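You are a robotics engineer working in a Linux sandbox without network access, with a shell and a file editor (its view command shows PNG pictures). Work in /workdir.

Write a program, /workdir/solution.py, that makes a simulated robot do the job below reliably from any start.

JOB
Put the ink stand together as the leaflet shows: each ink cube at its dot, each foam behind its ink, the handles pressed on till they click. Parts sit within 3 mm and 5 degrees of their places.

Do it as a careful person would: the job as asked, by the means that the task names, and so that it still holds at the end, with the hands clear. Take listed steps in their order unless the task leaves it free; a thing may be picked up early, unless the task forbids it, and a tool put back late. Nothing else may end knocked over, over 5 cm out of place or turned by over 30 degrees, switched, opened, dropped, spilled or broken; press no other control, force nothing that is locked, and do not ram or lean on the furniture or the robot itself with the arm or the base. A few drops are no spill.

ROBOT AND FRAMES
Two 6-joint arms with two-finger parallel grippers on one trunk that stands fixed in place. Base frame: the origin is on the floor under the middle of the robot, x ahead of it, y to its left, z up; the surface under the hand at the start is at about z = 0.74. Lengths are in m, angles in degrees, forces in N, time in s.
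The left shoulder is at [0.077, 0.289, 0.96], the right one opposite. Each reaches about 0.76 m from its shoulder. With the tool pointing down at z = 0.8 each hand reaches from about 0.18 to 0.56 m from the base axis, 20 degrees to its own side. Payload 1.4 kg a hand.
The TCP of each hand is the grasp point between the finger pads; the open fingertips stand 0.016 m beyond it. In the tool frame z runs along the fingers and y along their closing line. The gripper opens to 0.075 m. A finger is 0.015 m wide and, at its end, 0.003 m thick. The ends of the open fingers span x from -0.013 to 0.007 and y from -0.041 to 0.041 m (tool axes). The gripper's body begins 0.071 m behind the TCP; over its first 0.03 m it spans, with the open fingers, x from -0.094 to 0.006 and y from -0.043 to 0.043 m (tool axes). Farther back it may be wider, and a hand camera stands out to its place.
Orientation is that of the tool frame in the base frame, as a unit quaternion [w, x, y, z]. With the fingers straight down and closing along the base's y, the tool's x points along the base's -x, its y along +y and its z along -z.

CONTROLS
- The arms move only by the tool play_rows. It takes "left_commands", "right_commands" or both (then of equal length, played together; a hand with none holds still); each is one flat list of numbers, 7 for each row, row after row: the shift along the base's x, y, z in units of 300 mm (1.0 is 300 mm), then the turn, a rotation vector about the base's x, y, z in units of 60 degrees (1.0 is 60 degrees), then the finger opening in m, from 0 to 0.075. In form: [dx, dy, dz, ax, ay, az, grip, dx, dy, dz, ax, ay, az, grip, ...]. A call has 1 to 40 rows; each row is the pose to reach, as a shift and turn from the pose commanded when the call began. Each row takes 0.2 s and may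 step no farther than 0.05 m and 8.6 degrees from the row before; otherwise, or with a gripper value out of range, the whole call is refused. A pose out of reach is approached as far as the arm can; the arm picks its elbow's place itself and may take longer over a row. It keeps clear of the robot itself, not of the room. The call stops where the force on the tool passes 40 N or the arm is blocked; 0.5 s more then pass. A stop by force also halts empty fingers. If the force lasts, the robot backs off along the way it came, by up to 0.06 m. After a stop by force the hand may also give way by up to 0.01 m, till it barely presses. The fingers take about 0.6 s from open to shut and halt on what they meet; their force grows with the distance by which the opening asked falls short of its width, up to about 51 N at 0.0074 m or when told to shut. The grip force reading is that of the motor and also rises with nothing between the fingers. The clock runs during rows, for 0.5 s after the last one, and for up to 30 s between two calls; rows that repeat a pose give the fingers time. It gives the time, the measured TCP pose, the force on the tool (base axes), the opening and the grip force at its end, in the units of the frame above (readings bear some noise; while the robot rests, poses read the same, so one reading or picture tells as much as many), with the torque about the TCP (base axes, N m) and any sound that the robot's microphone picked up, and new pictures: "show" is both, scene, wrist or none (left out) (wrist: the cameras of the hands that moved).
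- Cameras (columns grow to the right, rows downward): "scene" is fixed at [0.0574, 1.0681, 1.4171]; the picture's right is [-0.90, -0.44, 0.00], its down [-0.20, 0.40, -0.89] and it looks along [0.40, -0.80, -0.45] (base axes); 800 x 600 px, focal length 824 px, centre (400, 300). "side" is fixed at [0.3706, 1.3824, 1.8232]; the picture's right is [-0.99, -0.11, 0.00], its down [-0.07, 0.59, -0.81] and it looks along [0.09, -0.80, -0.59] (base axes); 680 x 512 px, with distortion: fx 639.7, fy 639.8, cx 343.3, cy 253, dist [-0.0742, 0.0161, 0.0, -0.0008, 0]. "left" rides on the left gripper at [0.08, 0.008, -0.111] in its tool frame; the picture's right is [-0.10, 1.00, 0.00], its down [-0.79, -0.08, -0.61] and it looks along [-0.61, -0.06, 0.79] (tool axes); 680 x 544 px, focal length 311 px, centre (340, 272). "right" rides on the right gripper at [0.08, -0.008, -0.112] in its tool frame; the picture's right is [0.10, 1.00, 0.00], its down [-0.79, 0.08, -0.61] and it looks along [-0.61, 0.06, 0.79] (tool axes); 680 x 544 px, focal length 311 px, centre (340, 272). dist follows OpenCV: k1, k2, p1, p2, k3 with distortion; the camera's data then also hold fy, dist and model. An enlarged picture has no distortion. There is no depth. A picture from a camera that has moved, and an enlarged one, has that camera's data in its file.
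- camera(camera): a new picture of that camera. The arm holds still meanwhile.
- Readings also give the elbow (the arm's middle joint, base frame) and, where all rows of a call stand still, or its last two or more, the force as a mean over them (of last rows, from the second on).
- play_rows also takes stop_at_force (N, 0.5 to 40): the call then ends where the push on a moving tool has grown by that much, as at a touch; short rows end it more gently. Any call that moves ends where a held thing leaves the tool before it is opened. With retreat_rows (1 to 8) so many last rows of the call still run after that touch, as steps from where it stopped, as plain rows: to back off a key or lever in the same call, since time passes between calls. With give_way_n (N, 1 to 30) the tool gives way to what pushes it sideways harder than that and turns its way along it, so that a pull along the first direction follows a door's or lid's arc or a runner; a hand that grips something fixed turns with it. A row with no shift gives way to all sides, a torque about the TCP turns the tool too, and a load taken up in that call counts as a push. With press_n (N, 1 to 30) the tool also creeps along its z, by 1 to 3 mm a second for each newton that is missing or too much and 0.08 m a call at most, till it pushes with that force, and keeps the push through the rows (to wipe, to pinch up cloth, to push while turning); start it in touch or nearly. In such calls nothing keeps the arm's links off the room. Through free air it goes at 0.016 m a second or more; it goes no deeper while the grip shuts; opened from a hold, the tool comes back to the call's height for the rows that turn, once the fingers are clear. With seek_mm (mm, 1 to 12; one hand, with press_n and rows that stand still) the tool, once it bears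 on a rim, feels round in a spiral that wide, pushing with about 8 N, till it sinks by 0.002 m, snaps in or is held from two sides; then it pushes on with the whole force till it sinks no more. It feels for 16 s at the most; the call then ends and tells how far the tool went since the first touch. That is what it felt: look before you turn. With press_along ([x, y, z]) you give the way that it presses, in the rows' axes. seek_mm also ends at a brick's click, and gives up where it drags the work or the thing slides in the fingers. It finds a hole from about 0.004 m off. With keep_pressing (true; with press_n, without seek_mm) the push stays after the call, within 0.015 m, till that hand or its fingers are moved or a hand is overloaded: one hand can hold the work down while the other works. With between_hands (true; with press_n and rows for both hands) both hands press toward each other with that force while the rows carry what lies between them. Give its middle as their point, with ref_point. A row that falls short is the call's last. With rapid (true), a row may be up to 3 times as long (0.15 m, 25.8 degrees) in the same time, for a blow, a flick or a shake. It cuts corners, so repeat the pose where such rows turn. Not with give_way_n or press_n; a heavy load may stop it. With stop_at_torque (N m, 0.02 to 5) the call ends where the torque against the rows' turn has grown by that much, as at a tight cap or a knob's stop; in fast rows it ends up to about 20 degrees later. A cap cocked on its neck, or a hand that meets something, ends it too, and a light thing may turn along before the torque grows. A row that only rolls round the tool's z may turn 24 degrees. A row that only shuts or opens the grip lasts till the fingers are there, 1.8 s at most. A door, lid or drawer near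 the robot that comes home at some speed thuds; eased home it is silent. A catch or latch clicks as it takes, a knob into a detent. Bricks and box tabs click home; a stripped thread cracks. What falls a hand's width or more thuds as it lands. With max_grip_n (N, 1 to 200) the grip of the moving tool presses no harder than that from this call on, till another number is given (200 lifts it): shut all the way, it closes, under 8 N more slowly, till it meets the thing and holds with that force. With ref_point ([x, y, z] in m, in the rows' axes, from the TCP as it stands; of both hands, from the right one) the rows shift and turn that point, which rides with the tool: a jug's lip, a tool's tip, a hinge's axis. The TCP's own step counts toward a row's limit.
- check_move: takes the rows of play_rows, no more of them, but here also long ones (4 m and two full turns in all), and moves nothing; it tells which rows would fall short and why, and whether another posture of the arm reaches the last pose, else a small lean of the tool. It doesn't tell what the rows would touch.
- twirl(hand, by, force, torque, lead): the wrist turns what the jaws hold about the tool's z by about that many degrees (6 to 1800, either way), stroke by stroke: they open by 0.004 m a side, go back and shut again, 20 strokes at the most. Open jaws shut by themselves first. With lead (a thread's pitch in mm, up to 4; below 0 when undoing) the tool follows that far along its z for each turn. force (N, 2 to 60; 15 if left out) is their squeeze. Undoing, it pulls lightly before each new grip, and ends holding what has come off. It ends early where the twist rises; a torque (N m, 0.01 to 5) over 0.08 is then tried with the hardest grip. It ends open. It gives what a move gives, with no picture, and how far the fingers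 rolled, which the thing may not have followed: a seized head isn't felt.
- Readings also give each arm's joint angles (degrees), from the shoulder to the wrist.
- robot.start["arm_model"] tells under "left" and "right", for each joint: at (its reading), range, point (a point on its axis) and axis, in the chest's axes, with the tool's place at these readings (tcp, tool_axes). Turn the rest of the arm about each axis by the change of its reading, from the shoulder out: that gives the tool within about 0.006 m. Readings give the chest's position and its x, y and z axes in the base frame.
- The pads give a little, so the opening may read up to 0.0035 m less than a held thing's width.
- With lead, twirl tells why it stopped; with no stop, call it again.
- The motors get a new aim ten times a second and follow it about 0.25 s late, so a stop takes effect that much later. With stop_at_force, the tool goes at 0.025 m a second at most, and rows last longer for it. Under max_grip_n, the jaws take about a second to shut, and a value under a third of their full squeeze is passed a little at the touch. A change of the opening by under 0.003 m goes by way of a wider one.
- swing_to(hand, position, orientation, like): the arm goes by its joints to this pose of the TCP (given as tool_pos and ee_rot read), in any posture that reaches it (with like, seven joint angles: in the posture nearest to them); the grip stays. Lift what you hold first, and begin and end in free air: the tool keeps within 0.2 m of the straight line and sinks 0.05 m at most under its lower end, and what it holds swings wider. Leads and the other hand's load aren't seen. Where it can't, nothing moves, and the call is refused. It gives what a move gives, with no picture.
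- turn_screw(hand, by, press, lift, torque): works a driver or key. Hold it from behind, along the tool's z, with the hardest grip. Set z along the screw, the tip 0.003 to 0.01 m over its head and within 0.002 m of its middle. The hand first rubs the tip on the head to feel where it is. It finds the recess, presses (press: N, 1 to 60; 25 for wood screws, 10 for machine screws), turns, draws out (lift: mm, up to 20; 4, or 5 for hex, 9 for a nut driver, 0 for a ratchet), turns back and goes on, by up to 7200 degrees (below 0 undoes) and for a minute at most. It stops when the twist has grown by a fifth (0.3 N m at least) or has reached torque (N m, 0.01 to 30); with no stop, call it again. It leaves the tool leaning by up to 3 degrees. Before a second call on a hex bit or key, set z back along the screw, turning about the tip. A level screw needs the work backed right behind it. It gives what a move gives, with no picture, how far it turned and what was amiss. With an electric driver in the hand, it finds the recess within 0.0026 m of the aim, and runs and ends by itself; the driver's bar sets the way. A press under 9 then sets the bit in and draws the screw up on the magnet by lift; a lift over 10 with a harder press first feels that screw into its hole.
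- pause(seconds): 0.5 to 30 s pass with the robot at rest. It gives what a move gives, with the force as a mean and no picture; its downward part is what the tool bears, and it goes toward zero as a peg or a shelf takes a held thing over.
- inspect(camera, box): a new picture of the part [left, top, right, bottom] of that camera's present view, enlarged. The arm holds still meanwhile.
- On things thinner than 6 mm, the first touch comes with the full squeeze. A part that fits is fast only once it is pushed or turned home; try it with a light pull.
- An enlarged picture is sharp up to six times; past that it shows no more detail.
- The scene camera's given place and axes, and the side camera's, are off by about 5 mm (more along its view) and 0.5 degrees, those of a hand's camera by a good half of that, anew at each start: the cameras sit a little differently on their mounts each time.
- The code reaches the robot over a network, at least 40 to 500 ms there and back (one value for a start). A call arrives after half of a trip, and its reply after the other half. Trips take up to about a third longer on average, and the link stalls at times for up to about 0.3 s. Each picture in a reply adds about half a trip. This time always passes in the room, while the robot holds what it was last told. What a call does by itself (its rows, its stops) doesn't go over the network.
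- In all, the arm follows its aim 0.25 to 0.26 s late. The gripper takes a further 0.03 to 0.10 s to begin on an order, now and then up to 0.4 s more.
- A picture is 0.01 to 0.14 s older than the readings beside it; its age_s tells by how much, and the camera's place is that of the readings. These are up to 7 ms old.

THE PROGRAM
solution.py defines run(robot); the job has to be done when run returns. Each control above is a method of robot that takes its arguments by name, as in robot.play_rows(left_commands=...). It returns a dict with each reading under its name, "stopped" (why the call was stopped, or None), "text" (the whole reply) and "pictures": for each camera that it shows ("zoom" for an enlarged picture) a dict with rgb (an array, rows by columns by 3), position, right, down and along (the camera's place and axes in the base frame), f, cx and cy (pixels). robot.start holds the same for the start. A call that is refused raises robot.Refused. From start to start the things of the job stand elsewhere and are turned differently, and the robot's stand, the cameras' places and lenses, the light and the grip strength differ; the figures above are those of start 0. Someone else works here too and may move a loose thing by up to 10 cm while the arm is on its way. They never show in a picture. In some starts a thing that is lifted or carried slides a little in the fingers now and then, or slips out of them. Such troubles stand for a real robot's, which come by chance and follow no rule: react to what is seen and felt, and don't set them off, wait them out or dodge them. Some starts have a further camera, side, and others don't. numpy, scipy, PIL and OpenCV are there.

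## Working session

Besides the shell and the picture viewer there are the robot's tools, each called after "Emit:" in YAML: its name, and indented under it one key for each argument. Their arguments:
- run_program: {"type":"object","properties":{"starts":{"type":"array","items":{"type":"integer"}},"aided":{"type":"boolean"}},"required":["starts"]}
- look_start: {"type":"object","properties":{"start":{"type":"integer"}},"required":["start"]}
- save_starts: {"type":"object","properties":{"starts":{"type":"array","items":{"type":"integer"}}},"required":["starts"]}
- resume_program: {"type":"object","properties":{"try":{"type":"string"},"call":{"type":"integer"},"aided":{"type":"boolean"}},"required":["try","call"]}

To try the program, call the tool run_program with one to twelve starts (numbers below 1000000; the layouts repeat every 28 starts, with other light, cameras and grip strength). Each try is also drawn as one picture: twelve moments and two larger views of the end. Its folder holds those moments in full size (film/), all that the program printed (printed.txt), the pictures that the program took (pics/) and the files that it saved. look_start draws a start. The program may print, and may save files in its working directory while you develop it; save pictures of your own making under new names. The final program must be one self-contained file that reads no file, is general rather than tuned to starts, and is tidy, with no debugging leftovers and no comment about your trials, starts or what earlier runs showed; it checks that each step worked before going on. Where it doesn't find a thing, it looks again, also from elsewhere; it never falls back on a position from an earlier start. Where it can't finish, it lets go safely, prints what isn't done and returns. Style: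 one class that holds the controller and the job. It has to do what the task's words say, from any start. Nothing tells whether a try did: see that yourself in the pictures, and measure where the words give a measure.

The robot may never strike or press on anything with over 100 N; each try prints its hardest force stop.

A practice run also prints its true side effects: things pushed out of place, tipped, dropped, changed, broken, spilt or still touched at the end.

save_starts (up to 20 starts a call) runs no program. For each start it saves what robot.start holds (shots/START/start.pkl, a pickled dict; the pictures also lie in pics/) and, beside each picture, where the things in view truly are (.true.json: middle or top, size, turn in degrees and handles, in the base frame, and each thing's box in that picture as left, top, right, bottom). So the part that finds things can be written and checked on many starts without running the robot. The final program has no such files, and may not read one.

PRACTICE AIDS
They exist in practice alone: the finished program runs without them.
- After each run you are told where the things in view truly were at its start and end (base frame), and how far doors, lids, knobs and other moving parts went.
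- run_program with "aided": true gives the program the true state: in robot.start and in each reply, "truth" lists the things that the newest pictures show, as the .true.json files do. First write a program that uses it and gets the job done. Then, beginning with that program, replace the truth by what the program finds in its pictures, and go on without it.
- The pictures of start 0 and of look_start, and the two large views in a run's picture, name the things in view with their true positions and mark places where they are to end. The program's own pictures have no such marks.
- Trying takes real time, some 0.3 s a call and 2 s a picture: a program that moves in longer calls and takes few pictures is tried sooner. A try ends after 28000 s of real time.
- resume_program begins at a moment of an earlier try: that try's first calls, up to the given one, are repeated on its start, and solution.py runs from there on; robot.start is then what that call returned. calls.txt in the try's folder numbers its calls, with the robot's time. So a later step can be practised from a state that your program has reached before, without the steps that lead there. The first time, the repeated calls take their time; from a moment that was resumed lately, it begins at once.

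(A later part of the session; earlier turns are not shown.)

```bash
cd /workdir/runs/038_start65; head -5 calls.txt | cut -c1-200; awk '{print}' calls.txt | cut -c1-170 | sed -n 165,240p; ls pics | sed -n 150,260p | tr '\n' ' '
```

```text
1 0.2 s camera
2 5.6 s play_rows
3 8.6 s play_rows
4 8.9 s camera
5 9.3 s inspect
165 249.7 s play_rows
166 251.2 s play_rows
167 252.5 s play_rows
168 254.2 s play_rows
169 254.5 s camera
170 254.8 s inspect
171 257.0 s play_rows
172 259.8 s play_rows
173 260.0 s camera
174 260.4 s inspect
175 260.8 s inspect
176 263.9 s play_rows
177 265.5 s play_rows
178 266.4 s play_rows
179 267.6 s play_rows
180 269.4 s play_rows
181 269.6 s camera
182 270.0 s inspect
183 270.4 s inspect
184 276.8 s play_rows
185 277.1 s camera
186 277.5 s inspect
187 278.9 s play_rows
188 280.4 s play_rows
189 280.6 s camera
190 282.9 s play_rows
191 284.5 s play_rows
192 285.7 s play_rows
193 288.2 s play_rows
194 289.8 s play_rows
195 290.9 s play_rows
196 293.1 s play_rows
197 298.9 s play_rows
198 299.1 s camera
199 299.5 s inspect
200 314.0 s camera
201 314.4 s inspect
202 327.1 s play_rows
203 327.4 s camera
204 327.7 s inspect
205 329.6 s play_rows
206 330.9 s play_rows
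207 331.1 s camera
208 333.6 s play_rows
209 335.4 s play_rows
210 337.1 s play_rows
211 338.2 s play_rows
212 340.0 s play_rows
213 340.2 s camera
214 340.6 s inspect
215 347.2 s play_rows
216 347.4 s camera
217 347.8 s inspect
218 348.2 s inspect
219 350.9 s play_rows
220 351.1 s camera
221 351.5 s inspect
222 351.9 s inspect
223 355.1 s play_rows
224 357.1 s play_rows
225 358.8 s play_rows
226 361.0 s play_rows
227 361.2 s camera
228 361.6 s inspect
229 362.0 s inspect
230 363.9 s play_rows
231 365.0 s play_rows
232 367.0 s play_rows
233 367.3 s camera
234 367.7 s inspect
235 368.1 s inspect
236 383.1 s play_rows
237 387.8 s play_rows
238 388.0 s camera
239 388.4 s inspect
240 390.0 s play_rows
182_zoom.png 186_left.json 186_left.png 187_zoom.json 187_zoom.png 190_left.json 190_left.png 191_zoom.json 191_zoom.png 194_left.json 194_left.png 199_left.json 199_left.png 200_zoom.json 200_zoom.png 204_left.json 204_left.png 205_zoom.json 205_zoom.png 206_zoom.json 206_zoom.png 212_left.json 212_left.png 213_zoom.json 213_zoom.png 214_zoom.json 214_zoom.png 217_left.json 217_left.png 218_zoom.json 218_zoom.png 221_left.json 221_left.png 231_left.json 231_left.png 232_zoom.json 232_zoom.png 233_left.json 233_left.png 235_zoom.json 235_zoom.png 237_left.json 237_left.png 238_zoom.json 238_zoom.png 242_left.json 242_left.png 248_left.json 248_left.png 249_zoom.json 249_zoom.png 251_left.json 251_left.png 252_zoom.json 252_zoom.png 253_zoom.json 253_zoom.png 256_left.json 256_left.png 257_zoom.json 257_zoom.png 258_zoom.json 258_zoom.png 263_left.json 263_left.png 264_zoom.json 264_zoom.png 265_zoom.json 265_zoom.png 269_left.json 269_left.png 270_zoom.json 270_zoom.png 271_zoom.json 271_zoom.png 275_right.json 275_right.png 276_zoom.json 276_zoom.png 279_right.json 279_right.png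 283_right.json 283_right.png 284_zoom.json 284_zoom.png 286_right.json 286_right.png 287_zoom.json 287_zoom.png 290_right.json 290_right.png 291_zoom.json 291_zoom.png 293_right.json 293_right.png 294_zoom.json 294_zoom.png 299_right.json 299_right.png 300_zoom.json 300_zoom.png 304_right.json 304_right.png 305_zoom.json 305_zoom.png 308_right.json 308_right.png 309_zoom.json 309_zoom.png 312_right.json 312_right.png 
```

View /workdir/runs/038_start65/film/08_293s.png

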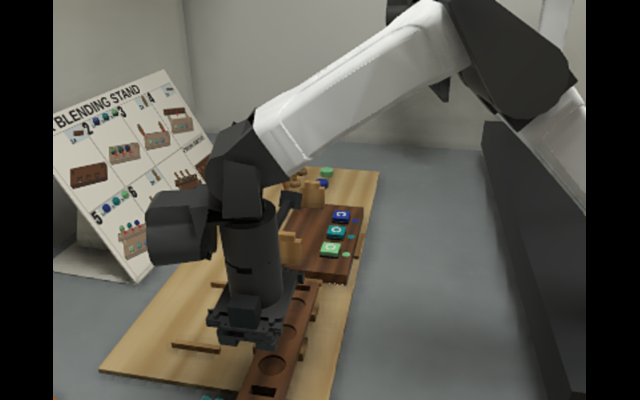

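```bash
cd /workdir/runs/038_start65/pics; python3 - <<'E'
from PIL import Image,ImageDraw
import numpy as np
n=['212_left','217_left','221_left','231_left','233_left','237_left','242_left','248_left']
W=Image.new('RGB',(4*453,2*363))
for i,k in enumerate(n):
    im=Image.open(k+'.png').convert('RGB')
    im=Image.fromarray((255*(np.asarray(im)/255.)**.7).astype('uint8')).resize((453,363))
    ImageDraw.Draw(im).text((4,4),k,fill=(255,255,0));W.paste(im,(i%4*453,i//4*363))
W.save('/tmp/m65.png')
E
sed -n 1,400p /workdir/dev/job.py
```

```text
from model import *


# ---------------------------------------------------------------- the job

ROW_UNITS = np.r_[[0.3] * 3, [np.radians(60)] * 3]
# How far a thing may have moved from one picture to the next.
LEVEL = spread((0.6, 0.6, 0.01), (0.01, 0.01, 0.8))
ASKEW = spread(0.8, 1.5)
IN_HAND = spread((1.0, 0.4, 1.0), (0.7, 2.0, 0.7))
# What the model of an arm's errors leaves unexplained, and how far a free hand can trail its command.
MODEL_NOISE = spread(0.8, 0.15)
MOST_SAG = spread(7, 1.5)
# How near to its seat a part must be seen to count as placed.
SEATED = spread((2.4, 2.4, 2), (4, 4, 8))
# Points to look at, from the middle of the base (m).
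VIEWPOINTS = [(0.03, -0.16), (0.03, 0.16), (0.08, -0.24), (0.05, 0.24), (-0.06, -0.22), (-0.06, 0.22),
              (-0.1, 0), (0.1, 0)]
# A camera judges distance least well, so further tries at a seat are shifted along its view (mm).
NUDGES = (0, 0, 1.5, -1.5, 0, 3, -3)
# How large a foam looks in the grip.
SQUASHED = 0.975
# What a stop, and a metre in a weak hold, add to the cost of a route; how often one part is tried.
STOP_COST = 2.5
WEAK_COST = 100
MOST_TRIES = 12


class Trouble(Exception):
    """A step has not worked out."""


class InkStandJob:
    """Drives the two arms and puts the ink stand together."""

    def __init__(self, robot):
        self.robot = robot
        self.state = dict(robot.start)
        self.arms = [self.make_arm(hand) for hand in ("right", "left")]
        self.busy, self.in_work, self.clicks = self.arms[0], None, 0
        self.table, self.plinth = (body(kind, frame(TABLE * Z)) for kind in ("table", "plinth"))
        self.base = self.board = None
        self.fixtures, self.parts, self.dots = [], [], [None] * len(ROW)

    # ------------------------------------------------------------ where the hands are

    def make_arm(self, hand):
        arm = arm_geometry(self.state["arm_model"][hand], np.array(self.state["chest position"]))
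        arm.hand, arm.held, arm.sightings, arm.sag, arm.calibrated = hand, None, [], np.zeros(6), False
        arm.aim, arm.grip = self.reading(arm), min(self.opening(arm), OPEN)
        arm.mount = inv(arm.aim) @ make_view(self.state["pictures"][hand]).told
        arm.causes, arm.doubt = np.zeros(24), np.eye(24)
        return arm

    def call(self, control, **arguments):
        try:
            reply = getattr(self.robot, control)(**arguments)
        except self.robot.Refused as refusal:
            raise Trouble(f"{control} was refused: {refusal}") from refusal
        self.state.update(reply)
        if re.search(r"heard:.*(snap|click)", reply["text"]):
            self.take_in_click()
        return reply

    def reading(self, arm):
        pose = frame(self.state[f"{arm.hand}_tool_pos"])
        pose[:3, :3] = Rotation.from_quat(np.roll(self.state[f"{arm.hand}_ee_rot"], -1)).as_matrix()
        return pose

    def opening(self, arm):
        return self.state[f"{arm.hand}_opening"]

    def error_at(self, arm, read):
        """How far the tool truly lies from where it is read, as learnt from the pictures so far."""
        error = error_terms(arm, read) @ arm.causes
        if arm.sightings:
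            last = arm.sightings[-1]
            error += (last.error - last.terms @ arm.causes) * np.exp(-(distance(read, last.read) / 0.1) ** 2)
        return error

    def doubt_at(self, arm, read):
        terms = error_terms(arm, read)
        return np.sqrt(np.diag(terms @ arm.doubt @ terms.T) + MODEL_NOISE ** 2)

    def learn(self, arm, read, tool, covariance):
        """Fit the causes of an arm's errors anew, with one more sighting of where it truly was."""
        arm.sightings = [s for s in arm.sightings if distance(s.read, read) > 0.02]
        arm.sightings.append(Record(read=read, error=gap(read, tool), terms=error_terms(arm, read),
                                    weight=1 / (np.diag(covariance) + MODEL_NOISE ** 2)))
        arm.doubt = np.linalg.inv(np.eye(24) + sum(s.terms.T * s.weight @ s.terms for s in arm.sightings))
        arm.causes = arm.doubt @ sum(s.terms.T @ (s.weight * s.error) for s in arm.sightings)

    def true_for(self, arm, read):
        """The true tool pose that goes with a reading; read_for is the other way round."""
        return moved(read, self.error_at(arm, read))

    def read_for(self, arm, tool, rounds=3):
        read = tool
        for _ in range(rounds):
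            read = moved(tool, -self.error_at(arm, read))
        return read

    def tool(self, arm):
        return self.true_for(arm, self.reading(arm))

    # ------------------------------------------------------------ moving

    def play(self, arm, aims, **options):
        """Send the arm through these commanded poses."""
        for first in range(0, len(aims), 40):
            chunk = aims[first:first + 40]
            rows = [np.r_[gap(arm.aim, aim) / ROW_UNITS, arm.grip] for aim in chunk]
            reply = self.call("play_rows", **{f"{arm.hand}_commands": np.ravel(rows).tolist()}, **options)
            arm.aim = chunk[-1]
            if reply["stopped"] or "out of reach" in reply["text"]:
                arm.aim = self.reading(arm)
                raise Trouble(f"the {arm.hand} arm was stopped: {reply['stopped'] or 'out of reach'}")

    def set_grip(self, arm, opening, **options):
        arm.grip = float(np.clip(opening, 0, OPEN))
        self.play(arm, [arm.aim], **options)

    def note_sag(self, arm, share):
        """Learn how far the hand trails its command; more than MOST_SAG means that it rests on something."""
        arm.sag = np.clip(arm.sag + share * (gap(self.reading(arm), arm.aim) - arm.sag), -MOST_SAG, MOST_SAG)

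    def reachable(self, arm, tool):
        return self.true_for(arm, within_reach(arm, self.read_for(arm, tool), 3.0))

    def move(self, arm, tool, pace=0.02):
        """Go straight to a pose that is near."""
        aim = moved(self.read_for(arm, tool), arm.sag)
        self.play(arm, straight(arm.aim, aim, pace) + [aim])

    def rise(self, arm, height):
        self.move(arm, self.reachable(arm, shifted(self.tool(arm), height * MM * Z)), 0.012)

    def come_down(self, arm, tool, points, tolerance, tries):
        """Lower the hand to a pose, again and again till the soft joints bring some points down true."""
        clicks = self.clicks
        for attempt in range(tries):
            aim = moved(self.read_for(arm, tool), arm.sag)
            above = shifted(aim, 9 * MM * Z)
            self.play(arm, straight(arm.aim, above, 0.015) + straight(above, aim, 0.005) + [aim])
            self.note_sag(arm, 0.8 if attempt == 0 else 0.5)
            miss = (apply(tool, points) - apply(self.tool(arm), points)) * (1, 1, 0.3)
            if self.clicks > clicks or np.abs(miss).max() < tolerance * MM * (1 + 0.15 * attempt):
                return

    def push(self, arm, free, beyond):
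        """Go down by so many mm, and then bear down by so many more without sliding off sideways."""
        low = shifted(arm.aim, -free * MM * Z)
        aim = moved(low, -beyond * MM * yielding(arm, low, arm.held.grasp[:3, 3]))
        self.play(arm, straight(arm.aim, low, 0.005) + straight(low, aim, 0.005) + [aim])

    def hand_solids(self, tool, opening, load=None):
        pieces = [*gripper(tool, opening), Record(shape=HAND_CAMERA, pose=tool)]
        return placed_solids(pieces + ([at_pose(load, tool @ load.grasp)] if load else []))

    def things(self, *left_out):
        """All that is known to be in the room."""
        return [item for item in self.fixtures + self.parts
                if not item.lost and all(item is not other for other in left_out)]

    def obstacles(self, *left_out):
        return placed_solids([self.table, self.plinth, *self.things(*left_out)])

    def travel(self, arm, goal):
        """Go to a pose by the lowest way that clears everything."""
        obstacles, opening = self.obstacles(arm.held), max(arm.grip, self.opening(arm))

        def room(read):
            return clearance(self.hand_solids(self.true_for(arm, read), opening, arm.held), obstacles)

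        start, end = arm.aim, moved(self.read_for(arm, goal), arm.sag)
        if posture(arm, end).margin < 0:
            raise Trouble(f"the {arm.hand} arm can't reach its goal")
        wanted = min(14 * MM, room(start) - 2 * MM, room(end) - 2 * MM)
        for height in min(start[2, 3], end[2, 3]) + np.arange(0, 0.24, 0.02):
            up, over = (within_reach(arm, shifted(pose, (height - pose[2, 3]) * Z)) if height > pose[2, 3] else pose
                        for pose in (start, end))
            across = swung(arm, up, over)
            if all(room(pose) > wanted for pose in across):
                break
        self.play(arm, straight(start, up) + across + straight(over, end, 0.02) + [end])
        self.note_sag(arm, 0.5)

    def park(self, arm):
        aside = pointing((0.27, 1.1 * arm.foot[1], 0.95))
        if distance(arm.aim, aside) > 0.04:
            self.travel(arm, self.true_for(arm, aside))

    def turn_to(self, arm):
        """Let this arm work, with the other one out of its way."""
        for other in self.arms:
            if other is not arm:
                self.park(other)
        self.busy = arm

    # ------------------------------------------------------------ seeing

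    def enlarged(self, arm, view, camera, point, radius):
        """An enlarged picture of a spot in the present view of a hand's camera."""
        size = np.array(view.rgb.shape[1::-1])
        half = size * np.clip(radius * view.f / np.linalg.norm(point - camera[:3, 3]) / size[1], 0.1, 0.3)
        centre = np.clip(project(view, camera, point), half, size - half)
        box = [int(round(value)) for value in (*(centre - half), *(centre + half))]
        return make_view(self.call("inspect", camera=arm.hand, box=box)["pictures"]["zoom"])

    def pictures(self, arm, spots=()):
        """The hand camera's picture, and an enlarged one of each spot (a point and a radius)."""
        view = make_view(self.call("camera", camera=arm.hand)["pictures"][arm.hand])
        return [view] + [self.enlarged(arm, view, self.tool(arm) @ arm.mount, *spot) for spot in spots]

    def calibrate(self, arm):
        """Find how the camera sits on the hand, from where the open fingers show."""
        views = self.pictures(arm, [(self.tool(arm)[:3, 3], 42 * MM)])
        fingers = [Record(**{**vars(finger), "rides": False}) for finger in gripper(np.eye(4), self.opening(arm))[:2]]
        shifts = np.array(list(itertools.product(np.arange(-15, 15.1, 1.2), repeat=3))) * MM
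        score = sum(rate_shifts(views[0], arm.mount, finger, [], shifts, 3) for finger in fingers)
        fits = []
        for _ in range(4):
            shift = shifts[score.argmax()]
            score[np.linalg.norm(shifts - shift, axis=1) < 3 * MM] = 0
            loose = may_move(None, frame(arm.mount[:3, 3]), spread(6, 0.1), np.r_[-shift, 0, 0, 0])
            fits.append(fit(views, arm.mount, fingers, [], [loose], (8, 5, 5, 3, 2)))
        best = max(fits, key=lambda result: result.support.mean())
        if best.support.mean() > 0.66:
            arm.mount, arm.calibrated, arm.sightings = best.camera, True, []

    def find_camera(self, arm, view, things, hand):
        """Where the hand truly is, as a step from where it is thought to be; none if too little is in view."""
        tool, doubt = self.tool(arm), self.doubt_at(arm, self.reading(arm))
        camera, axes = tool @ arm.mount, frame(tool[:3, 3])
        lines = visible_lines(camera, things, hand)
        if len(image_lines(view, camera, lines)[0]) < 30:
            return np.zeros(6)

        def refined(guess, reaches):
            loose = may_move(None, axes, doubt, gap(tool, guess @ inv(arm.mount)))
            result = fit([view], camera, things, hand, [loose], reaches)
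            return np.sum(result.support * result.seen) / max(result.seen.sum(), 40), loose.step

        found = [refined(camera, (6, 4, 3, 2))]
        if found[0][0] < 0.7:
            swing = np.clip(3 * np.degrees(doubt[3:].max()), 2.4, 9.6)
            shifts = (-24, -12, 0, 12, 24) if doubt[:3].max() > 8 * MM else (-5, 0, 5)
            guesses = rough_cameras(view, camera, lines, swing, shifts, 4)
            found += [refined(guess, (8, 5, 3, 2)) for guess in guesses]
        support, step = max(found, key=lambda entry: entry[0])
        if support < 0.5:
            raise Trouble(f"the {arm.hand} camera doesn't show the stand")
        return step

    def reseat(self):
        """Draw what is seated back toward where it was put; only the base and the bar have room to wander."""
        for item in self.things():
            if item.placed:
                home = place_of(item.seat) @ item.play
                item.pose = moved(home, 0.8 * (item.kind in ("base", "bar")) * gap(home, item.pose))

    def look(self, arm, spots=()):
        """Take a picture, and bring the places of the hand and of all in view up to date."""
        views = self.pictures(arm, spots)
        read, tool, load = self.reading(arm), self.tool(arm), arm.held
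        self.reseat()

        def hand_at(pose):
            if load:
                load.pose = pose @ load.grasp
            return gripper(pose, self.opening(arm))

        # A loose bar fills so much of a picture that it would mislead if it had moved.
        unsure = [part for part in self.things() if part is load or part.kind == "bar" and not part.placed]
        step = self.find_camera(arm, views[0], self.things(*unsure), hand_at(tool) + unsure)
        sight = Record(arm=arm, views=views, camera=moved(tool, step) @ arm.mount, hand=hand_at(moved(tool, step)))
        self.follow_parts(arm, sight)
        hand, things = hand_at(tool), self.things()
        loose = [may_move(None, frame(tool[:3, 3]), self.doubt_at(arm, read), step)]
        for index, item in enumerate(things):
            if item.doubt is not None:
                axes = tool @ frame(PAD) if item is load else frame(item.pose[:3, 3])
                loose.append(may_move(index, axes, item.doubt))
        result = fit(views, tool @ arm.mount, things, hand, loose, (3, 2, 2))
        tool = result.camera @ inv(arm.mount)
        self.learn(arm, read, tool, result.covariance[:6, :6])
        sight.camera, sight.hand = result.camera, hand_at(tool)
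        for item, pose, seen, support in zip(things, result.poses, result.seen, result.support):
            item.seen, item.support, item.shown = seen, support, seen > 8 and support > 0.5
            if item.shown and item.doubt is not None:
                item.pose = unspun(item, pose)
        if load:
            load.grasp = inv(tool) @ load.pose
        return sight

    def follow_parts(self, arm, sight):
        """Search the picture for the loose parts that aren't where they were thought to be."""
        things, still = self.things(), may_move(None, sight.camera, spread(0.01, 0.01))
        check = fit(sight.views[:1], sight.camera, things, sight.hand, [still], (2,))
        for item, seen, support in zip(things, check.seen, check.support):
            near = np.linalg.norm((item.pose - sight.camera)[:3, 3]) < 0.33
            if item is arm.held:
                self.follow_load(sight, item, sight.camera @ inv(arm.mount))
            elif item.kind in PARTS and not item.placed and near and seen > 12 and support < 0.6:
                self.follow_resting(sight, item, seen, support)

    def refits(self, sight, part, starts, seeds, shifts, deviation):
        """Fits of a part to the pictures: from some poses, and from the likeliest shifts of some seed poses."""
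        others = sight.hand + self.things(part)
        guesses = likely_poses(sight.views[0], sight.camera, part, others, seeds, shifts, 3, 4)
        return [fit_body(sight.views, sight.camera, at_pose(part, pose), others, deviation)
                for pose in [*starts, *guesses]]

    def follow_load(self, sight, part, tool):
        """A held part can slide along the pads, most likely downward, and turn between them."""
        unmoved = fit_body(sight.views, sight.camera, part, sight.hand + self.things(part), spread(0.3, 0.5), (2,))
        if unmoved.firmness > 0.4:
            return
        pivot, down = tool @ frame(PAD), unit(tool[2, 1] * tool[:3, 1] - Z)
        starts = [shifted(part.pose, drop * MM * down) for drop in np.arange(0, 13, 2)]
        seeds = [pivot @ frame(pitch=pitch) @ inv(pivot) @ part.pose for pitch in range(-32, 33, 4)]
        shifts = grid(tool[:3, 0], tool[:3, 2], 14 * MM, MM)

        def worth(result):
            slide = gap(pivot, unspun(part, result.pose) @ inv(part.pose) @ pivot)
            slide[2] *= 0.3 if slide[2] < 0 else 1
            return 40 * result.support + 10 * result.firmness - np.sum((slide / spread(2.5, 5)) ** 2)

        best = max(self.refits(sight, part, starts, seeds, shifts, spread(1.2, 2.5)), key=worth)
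        if best.support > 0.55 and best.firmness > unmoved.firmness:
            part.pose = unspun(part, best.pose)
            part.grasp = inv(tool) @ part.pose

    def follow_resting(self, sight, part, seen, support):
        """A resting part can be pushed; one that has just left the hand can also lie askew."""
        seeds, shifts = [swivelled(part, yaw=yaw) for yaw in (-8, 0, 8)], grid(X, Y, 12 * MM, MM)
        fits = self.refits(sight, part, [part.pose], seeds, shifts, spread((3, 3, 0.01), (0.01, 0.01, 5)))
        best, doubt = max(fits, key=lambda result: result.merit), part.doubt
        if best.support < 0.6 and part.unsettled:
            seeds = [shifted(swivelled(part, pitch=pitch, roll=roll), lift * MM * Z)
                     for lift in (2, 6) for pitch in (-14, 0, 14) for roll in (-14, 0, 14)]
            fits = self.refits(sight, part, [part.pose], seeds, shifts, spread(3, 6))
            askew = max(fits, key=lambda result: result.merit)
            if askew.support > best.support + 0.15:
                best, doubt = askew, ASKEW
        if best.support > max(0.55, support + 0.1) and best.merit > merit_of(support, seen) + 3:
            part.pose, part.doubt = unspun(part, best.pose), doubt
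        elif support < 0.35 and seen > 20:
            part.lost, part.shown = True, False
            self.find_again(part, self.lying_level(sight, part.kind, PARTS[part.kind].rests[:1], [part.pose]))

    def floor_under(self, point, solids):
        """The height of the topmost of some level solids at a place."""
        return max([TABLE] + [piece.high[2] for piece in solids
                              if np.all(piece.normals @ (*point[:2], piece.high[2] - 2 * MM) + piece.levels < 0)])

    def floors(self, part=None):
        """The solids on which a part can lie."""
        return placed_solids([item for item in self.things(part) if item.kind in ("board", "base", "stops", "bar")])

    def colour_of(self, sight, item):
        others = [*sight.hand, *self.things(item), body(item.kind, item.pose, -MM)]
        return colour_at(sight.views[0], sight.camera, apply(item.pose, PARTS[item.kind].skin), others)

    def confirmed(self, sight, kind, guesses, doubt=LEVEL, least=0.68):
        """The parts of a kind that show at guessed poses and aren't known yet, the surest first.

        What shows only faintly is judged by an enlarged picture.
        """
        others, kept, faint = sight.hand + self.things(), [], []
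        known = [other for other in self.things() if other.kind in PARTS and other.kind != "bar"]
        freedom = spread((5, 5, 0.01), (0.01, 0.01, 8)) if doubt is LEVEL else spread(8, 12)

        def fitted(views, pose):
            result = pull_in(views, sight.camera, body(kind, pose), others, freedom)
            item = Record(**{**vars(body(kind, result.pose)), **vars(result)}, doubt=doubt)
            item.colour = self.colour_of(sight, item)
            return item

        def plausible(item, rivals):
            return (item.colour is not None and is_inky(item.colour) == (kind in INKED)
                    and clearance(placed_solids([item]), placed_solids(known + rivals)) > -3 * MM)

        for item in sorted((fitted(sight.views, pose) for pose in guesses), key=lambda entry: -entry.merit):
            clear = item.support > least and item.seen > 12
            if not clear and item.merit > 1 and len(faint) < 5 and plausible(item, kept + faint):
                faint.append(item)
                closer = self.enlarged(sight.arm, sight.views[0], sight.camera, middle_of(item), 1.3 * radius_of(kind))
                item = fitted([closer], item.pose)
                clear = item.support > least and item.seen > 40
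            if clear and plausible(item, kept):
                kept.append(item)
        return kept

    def guesses(self, sight, kind, ways, centre, radius):
        """The likeliest poses in a picture for a part that lies in one of some ways, near a place."""
        view, floors, found = sight.views[0], self.floors(), []
        cells = np.r_[centre[:2], BASE_TOP] + grid(X, Y, radius, 0.05)
        pixels = project(view, sight.camera, cells)
        near = np.linalg.norm(cells - sight.camera[:3, 3], axis=1) < 0.45
```

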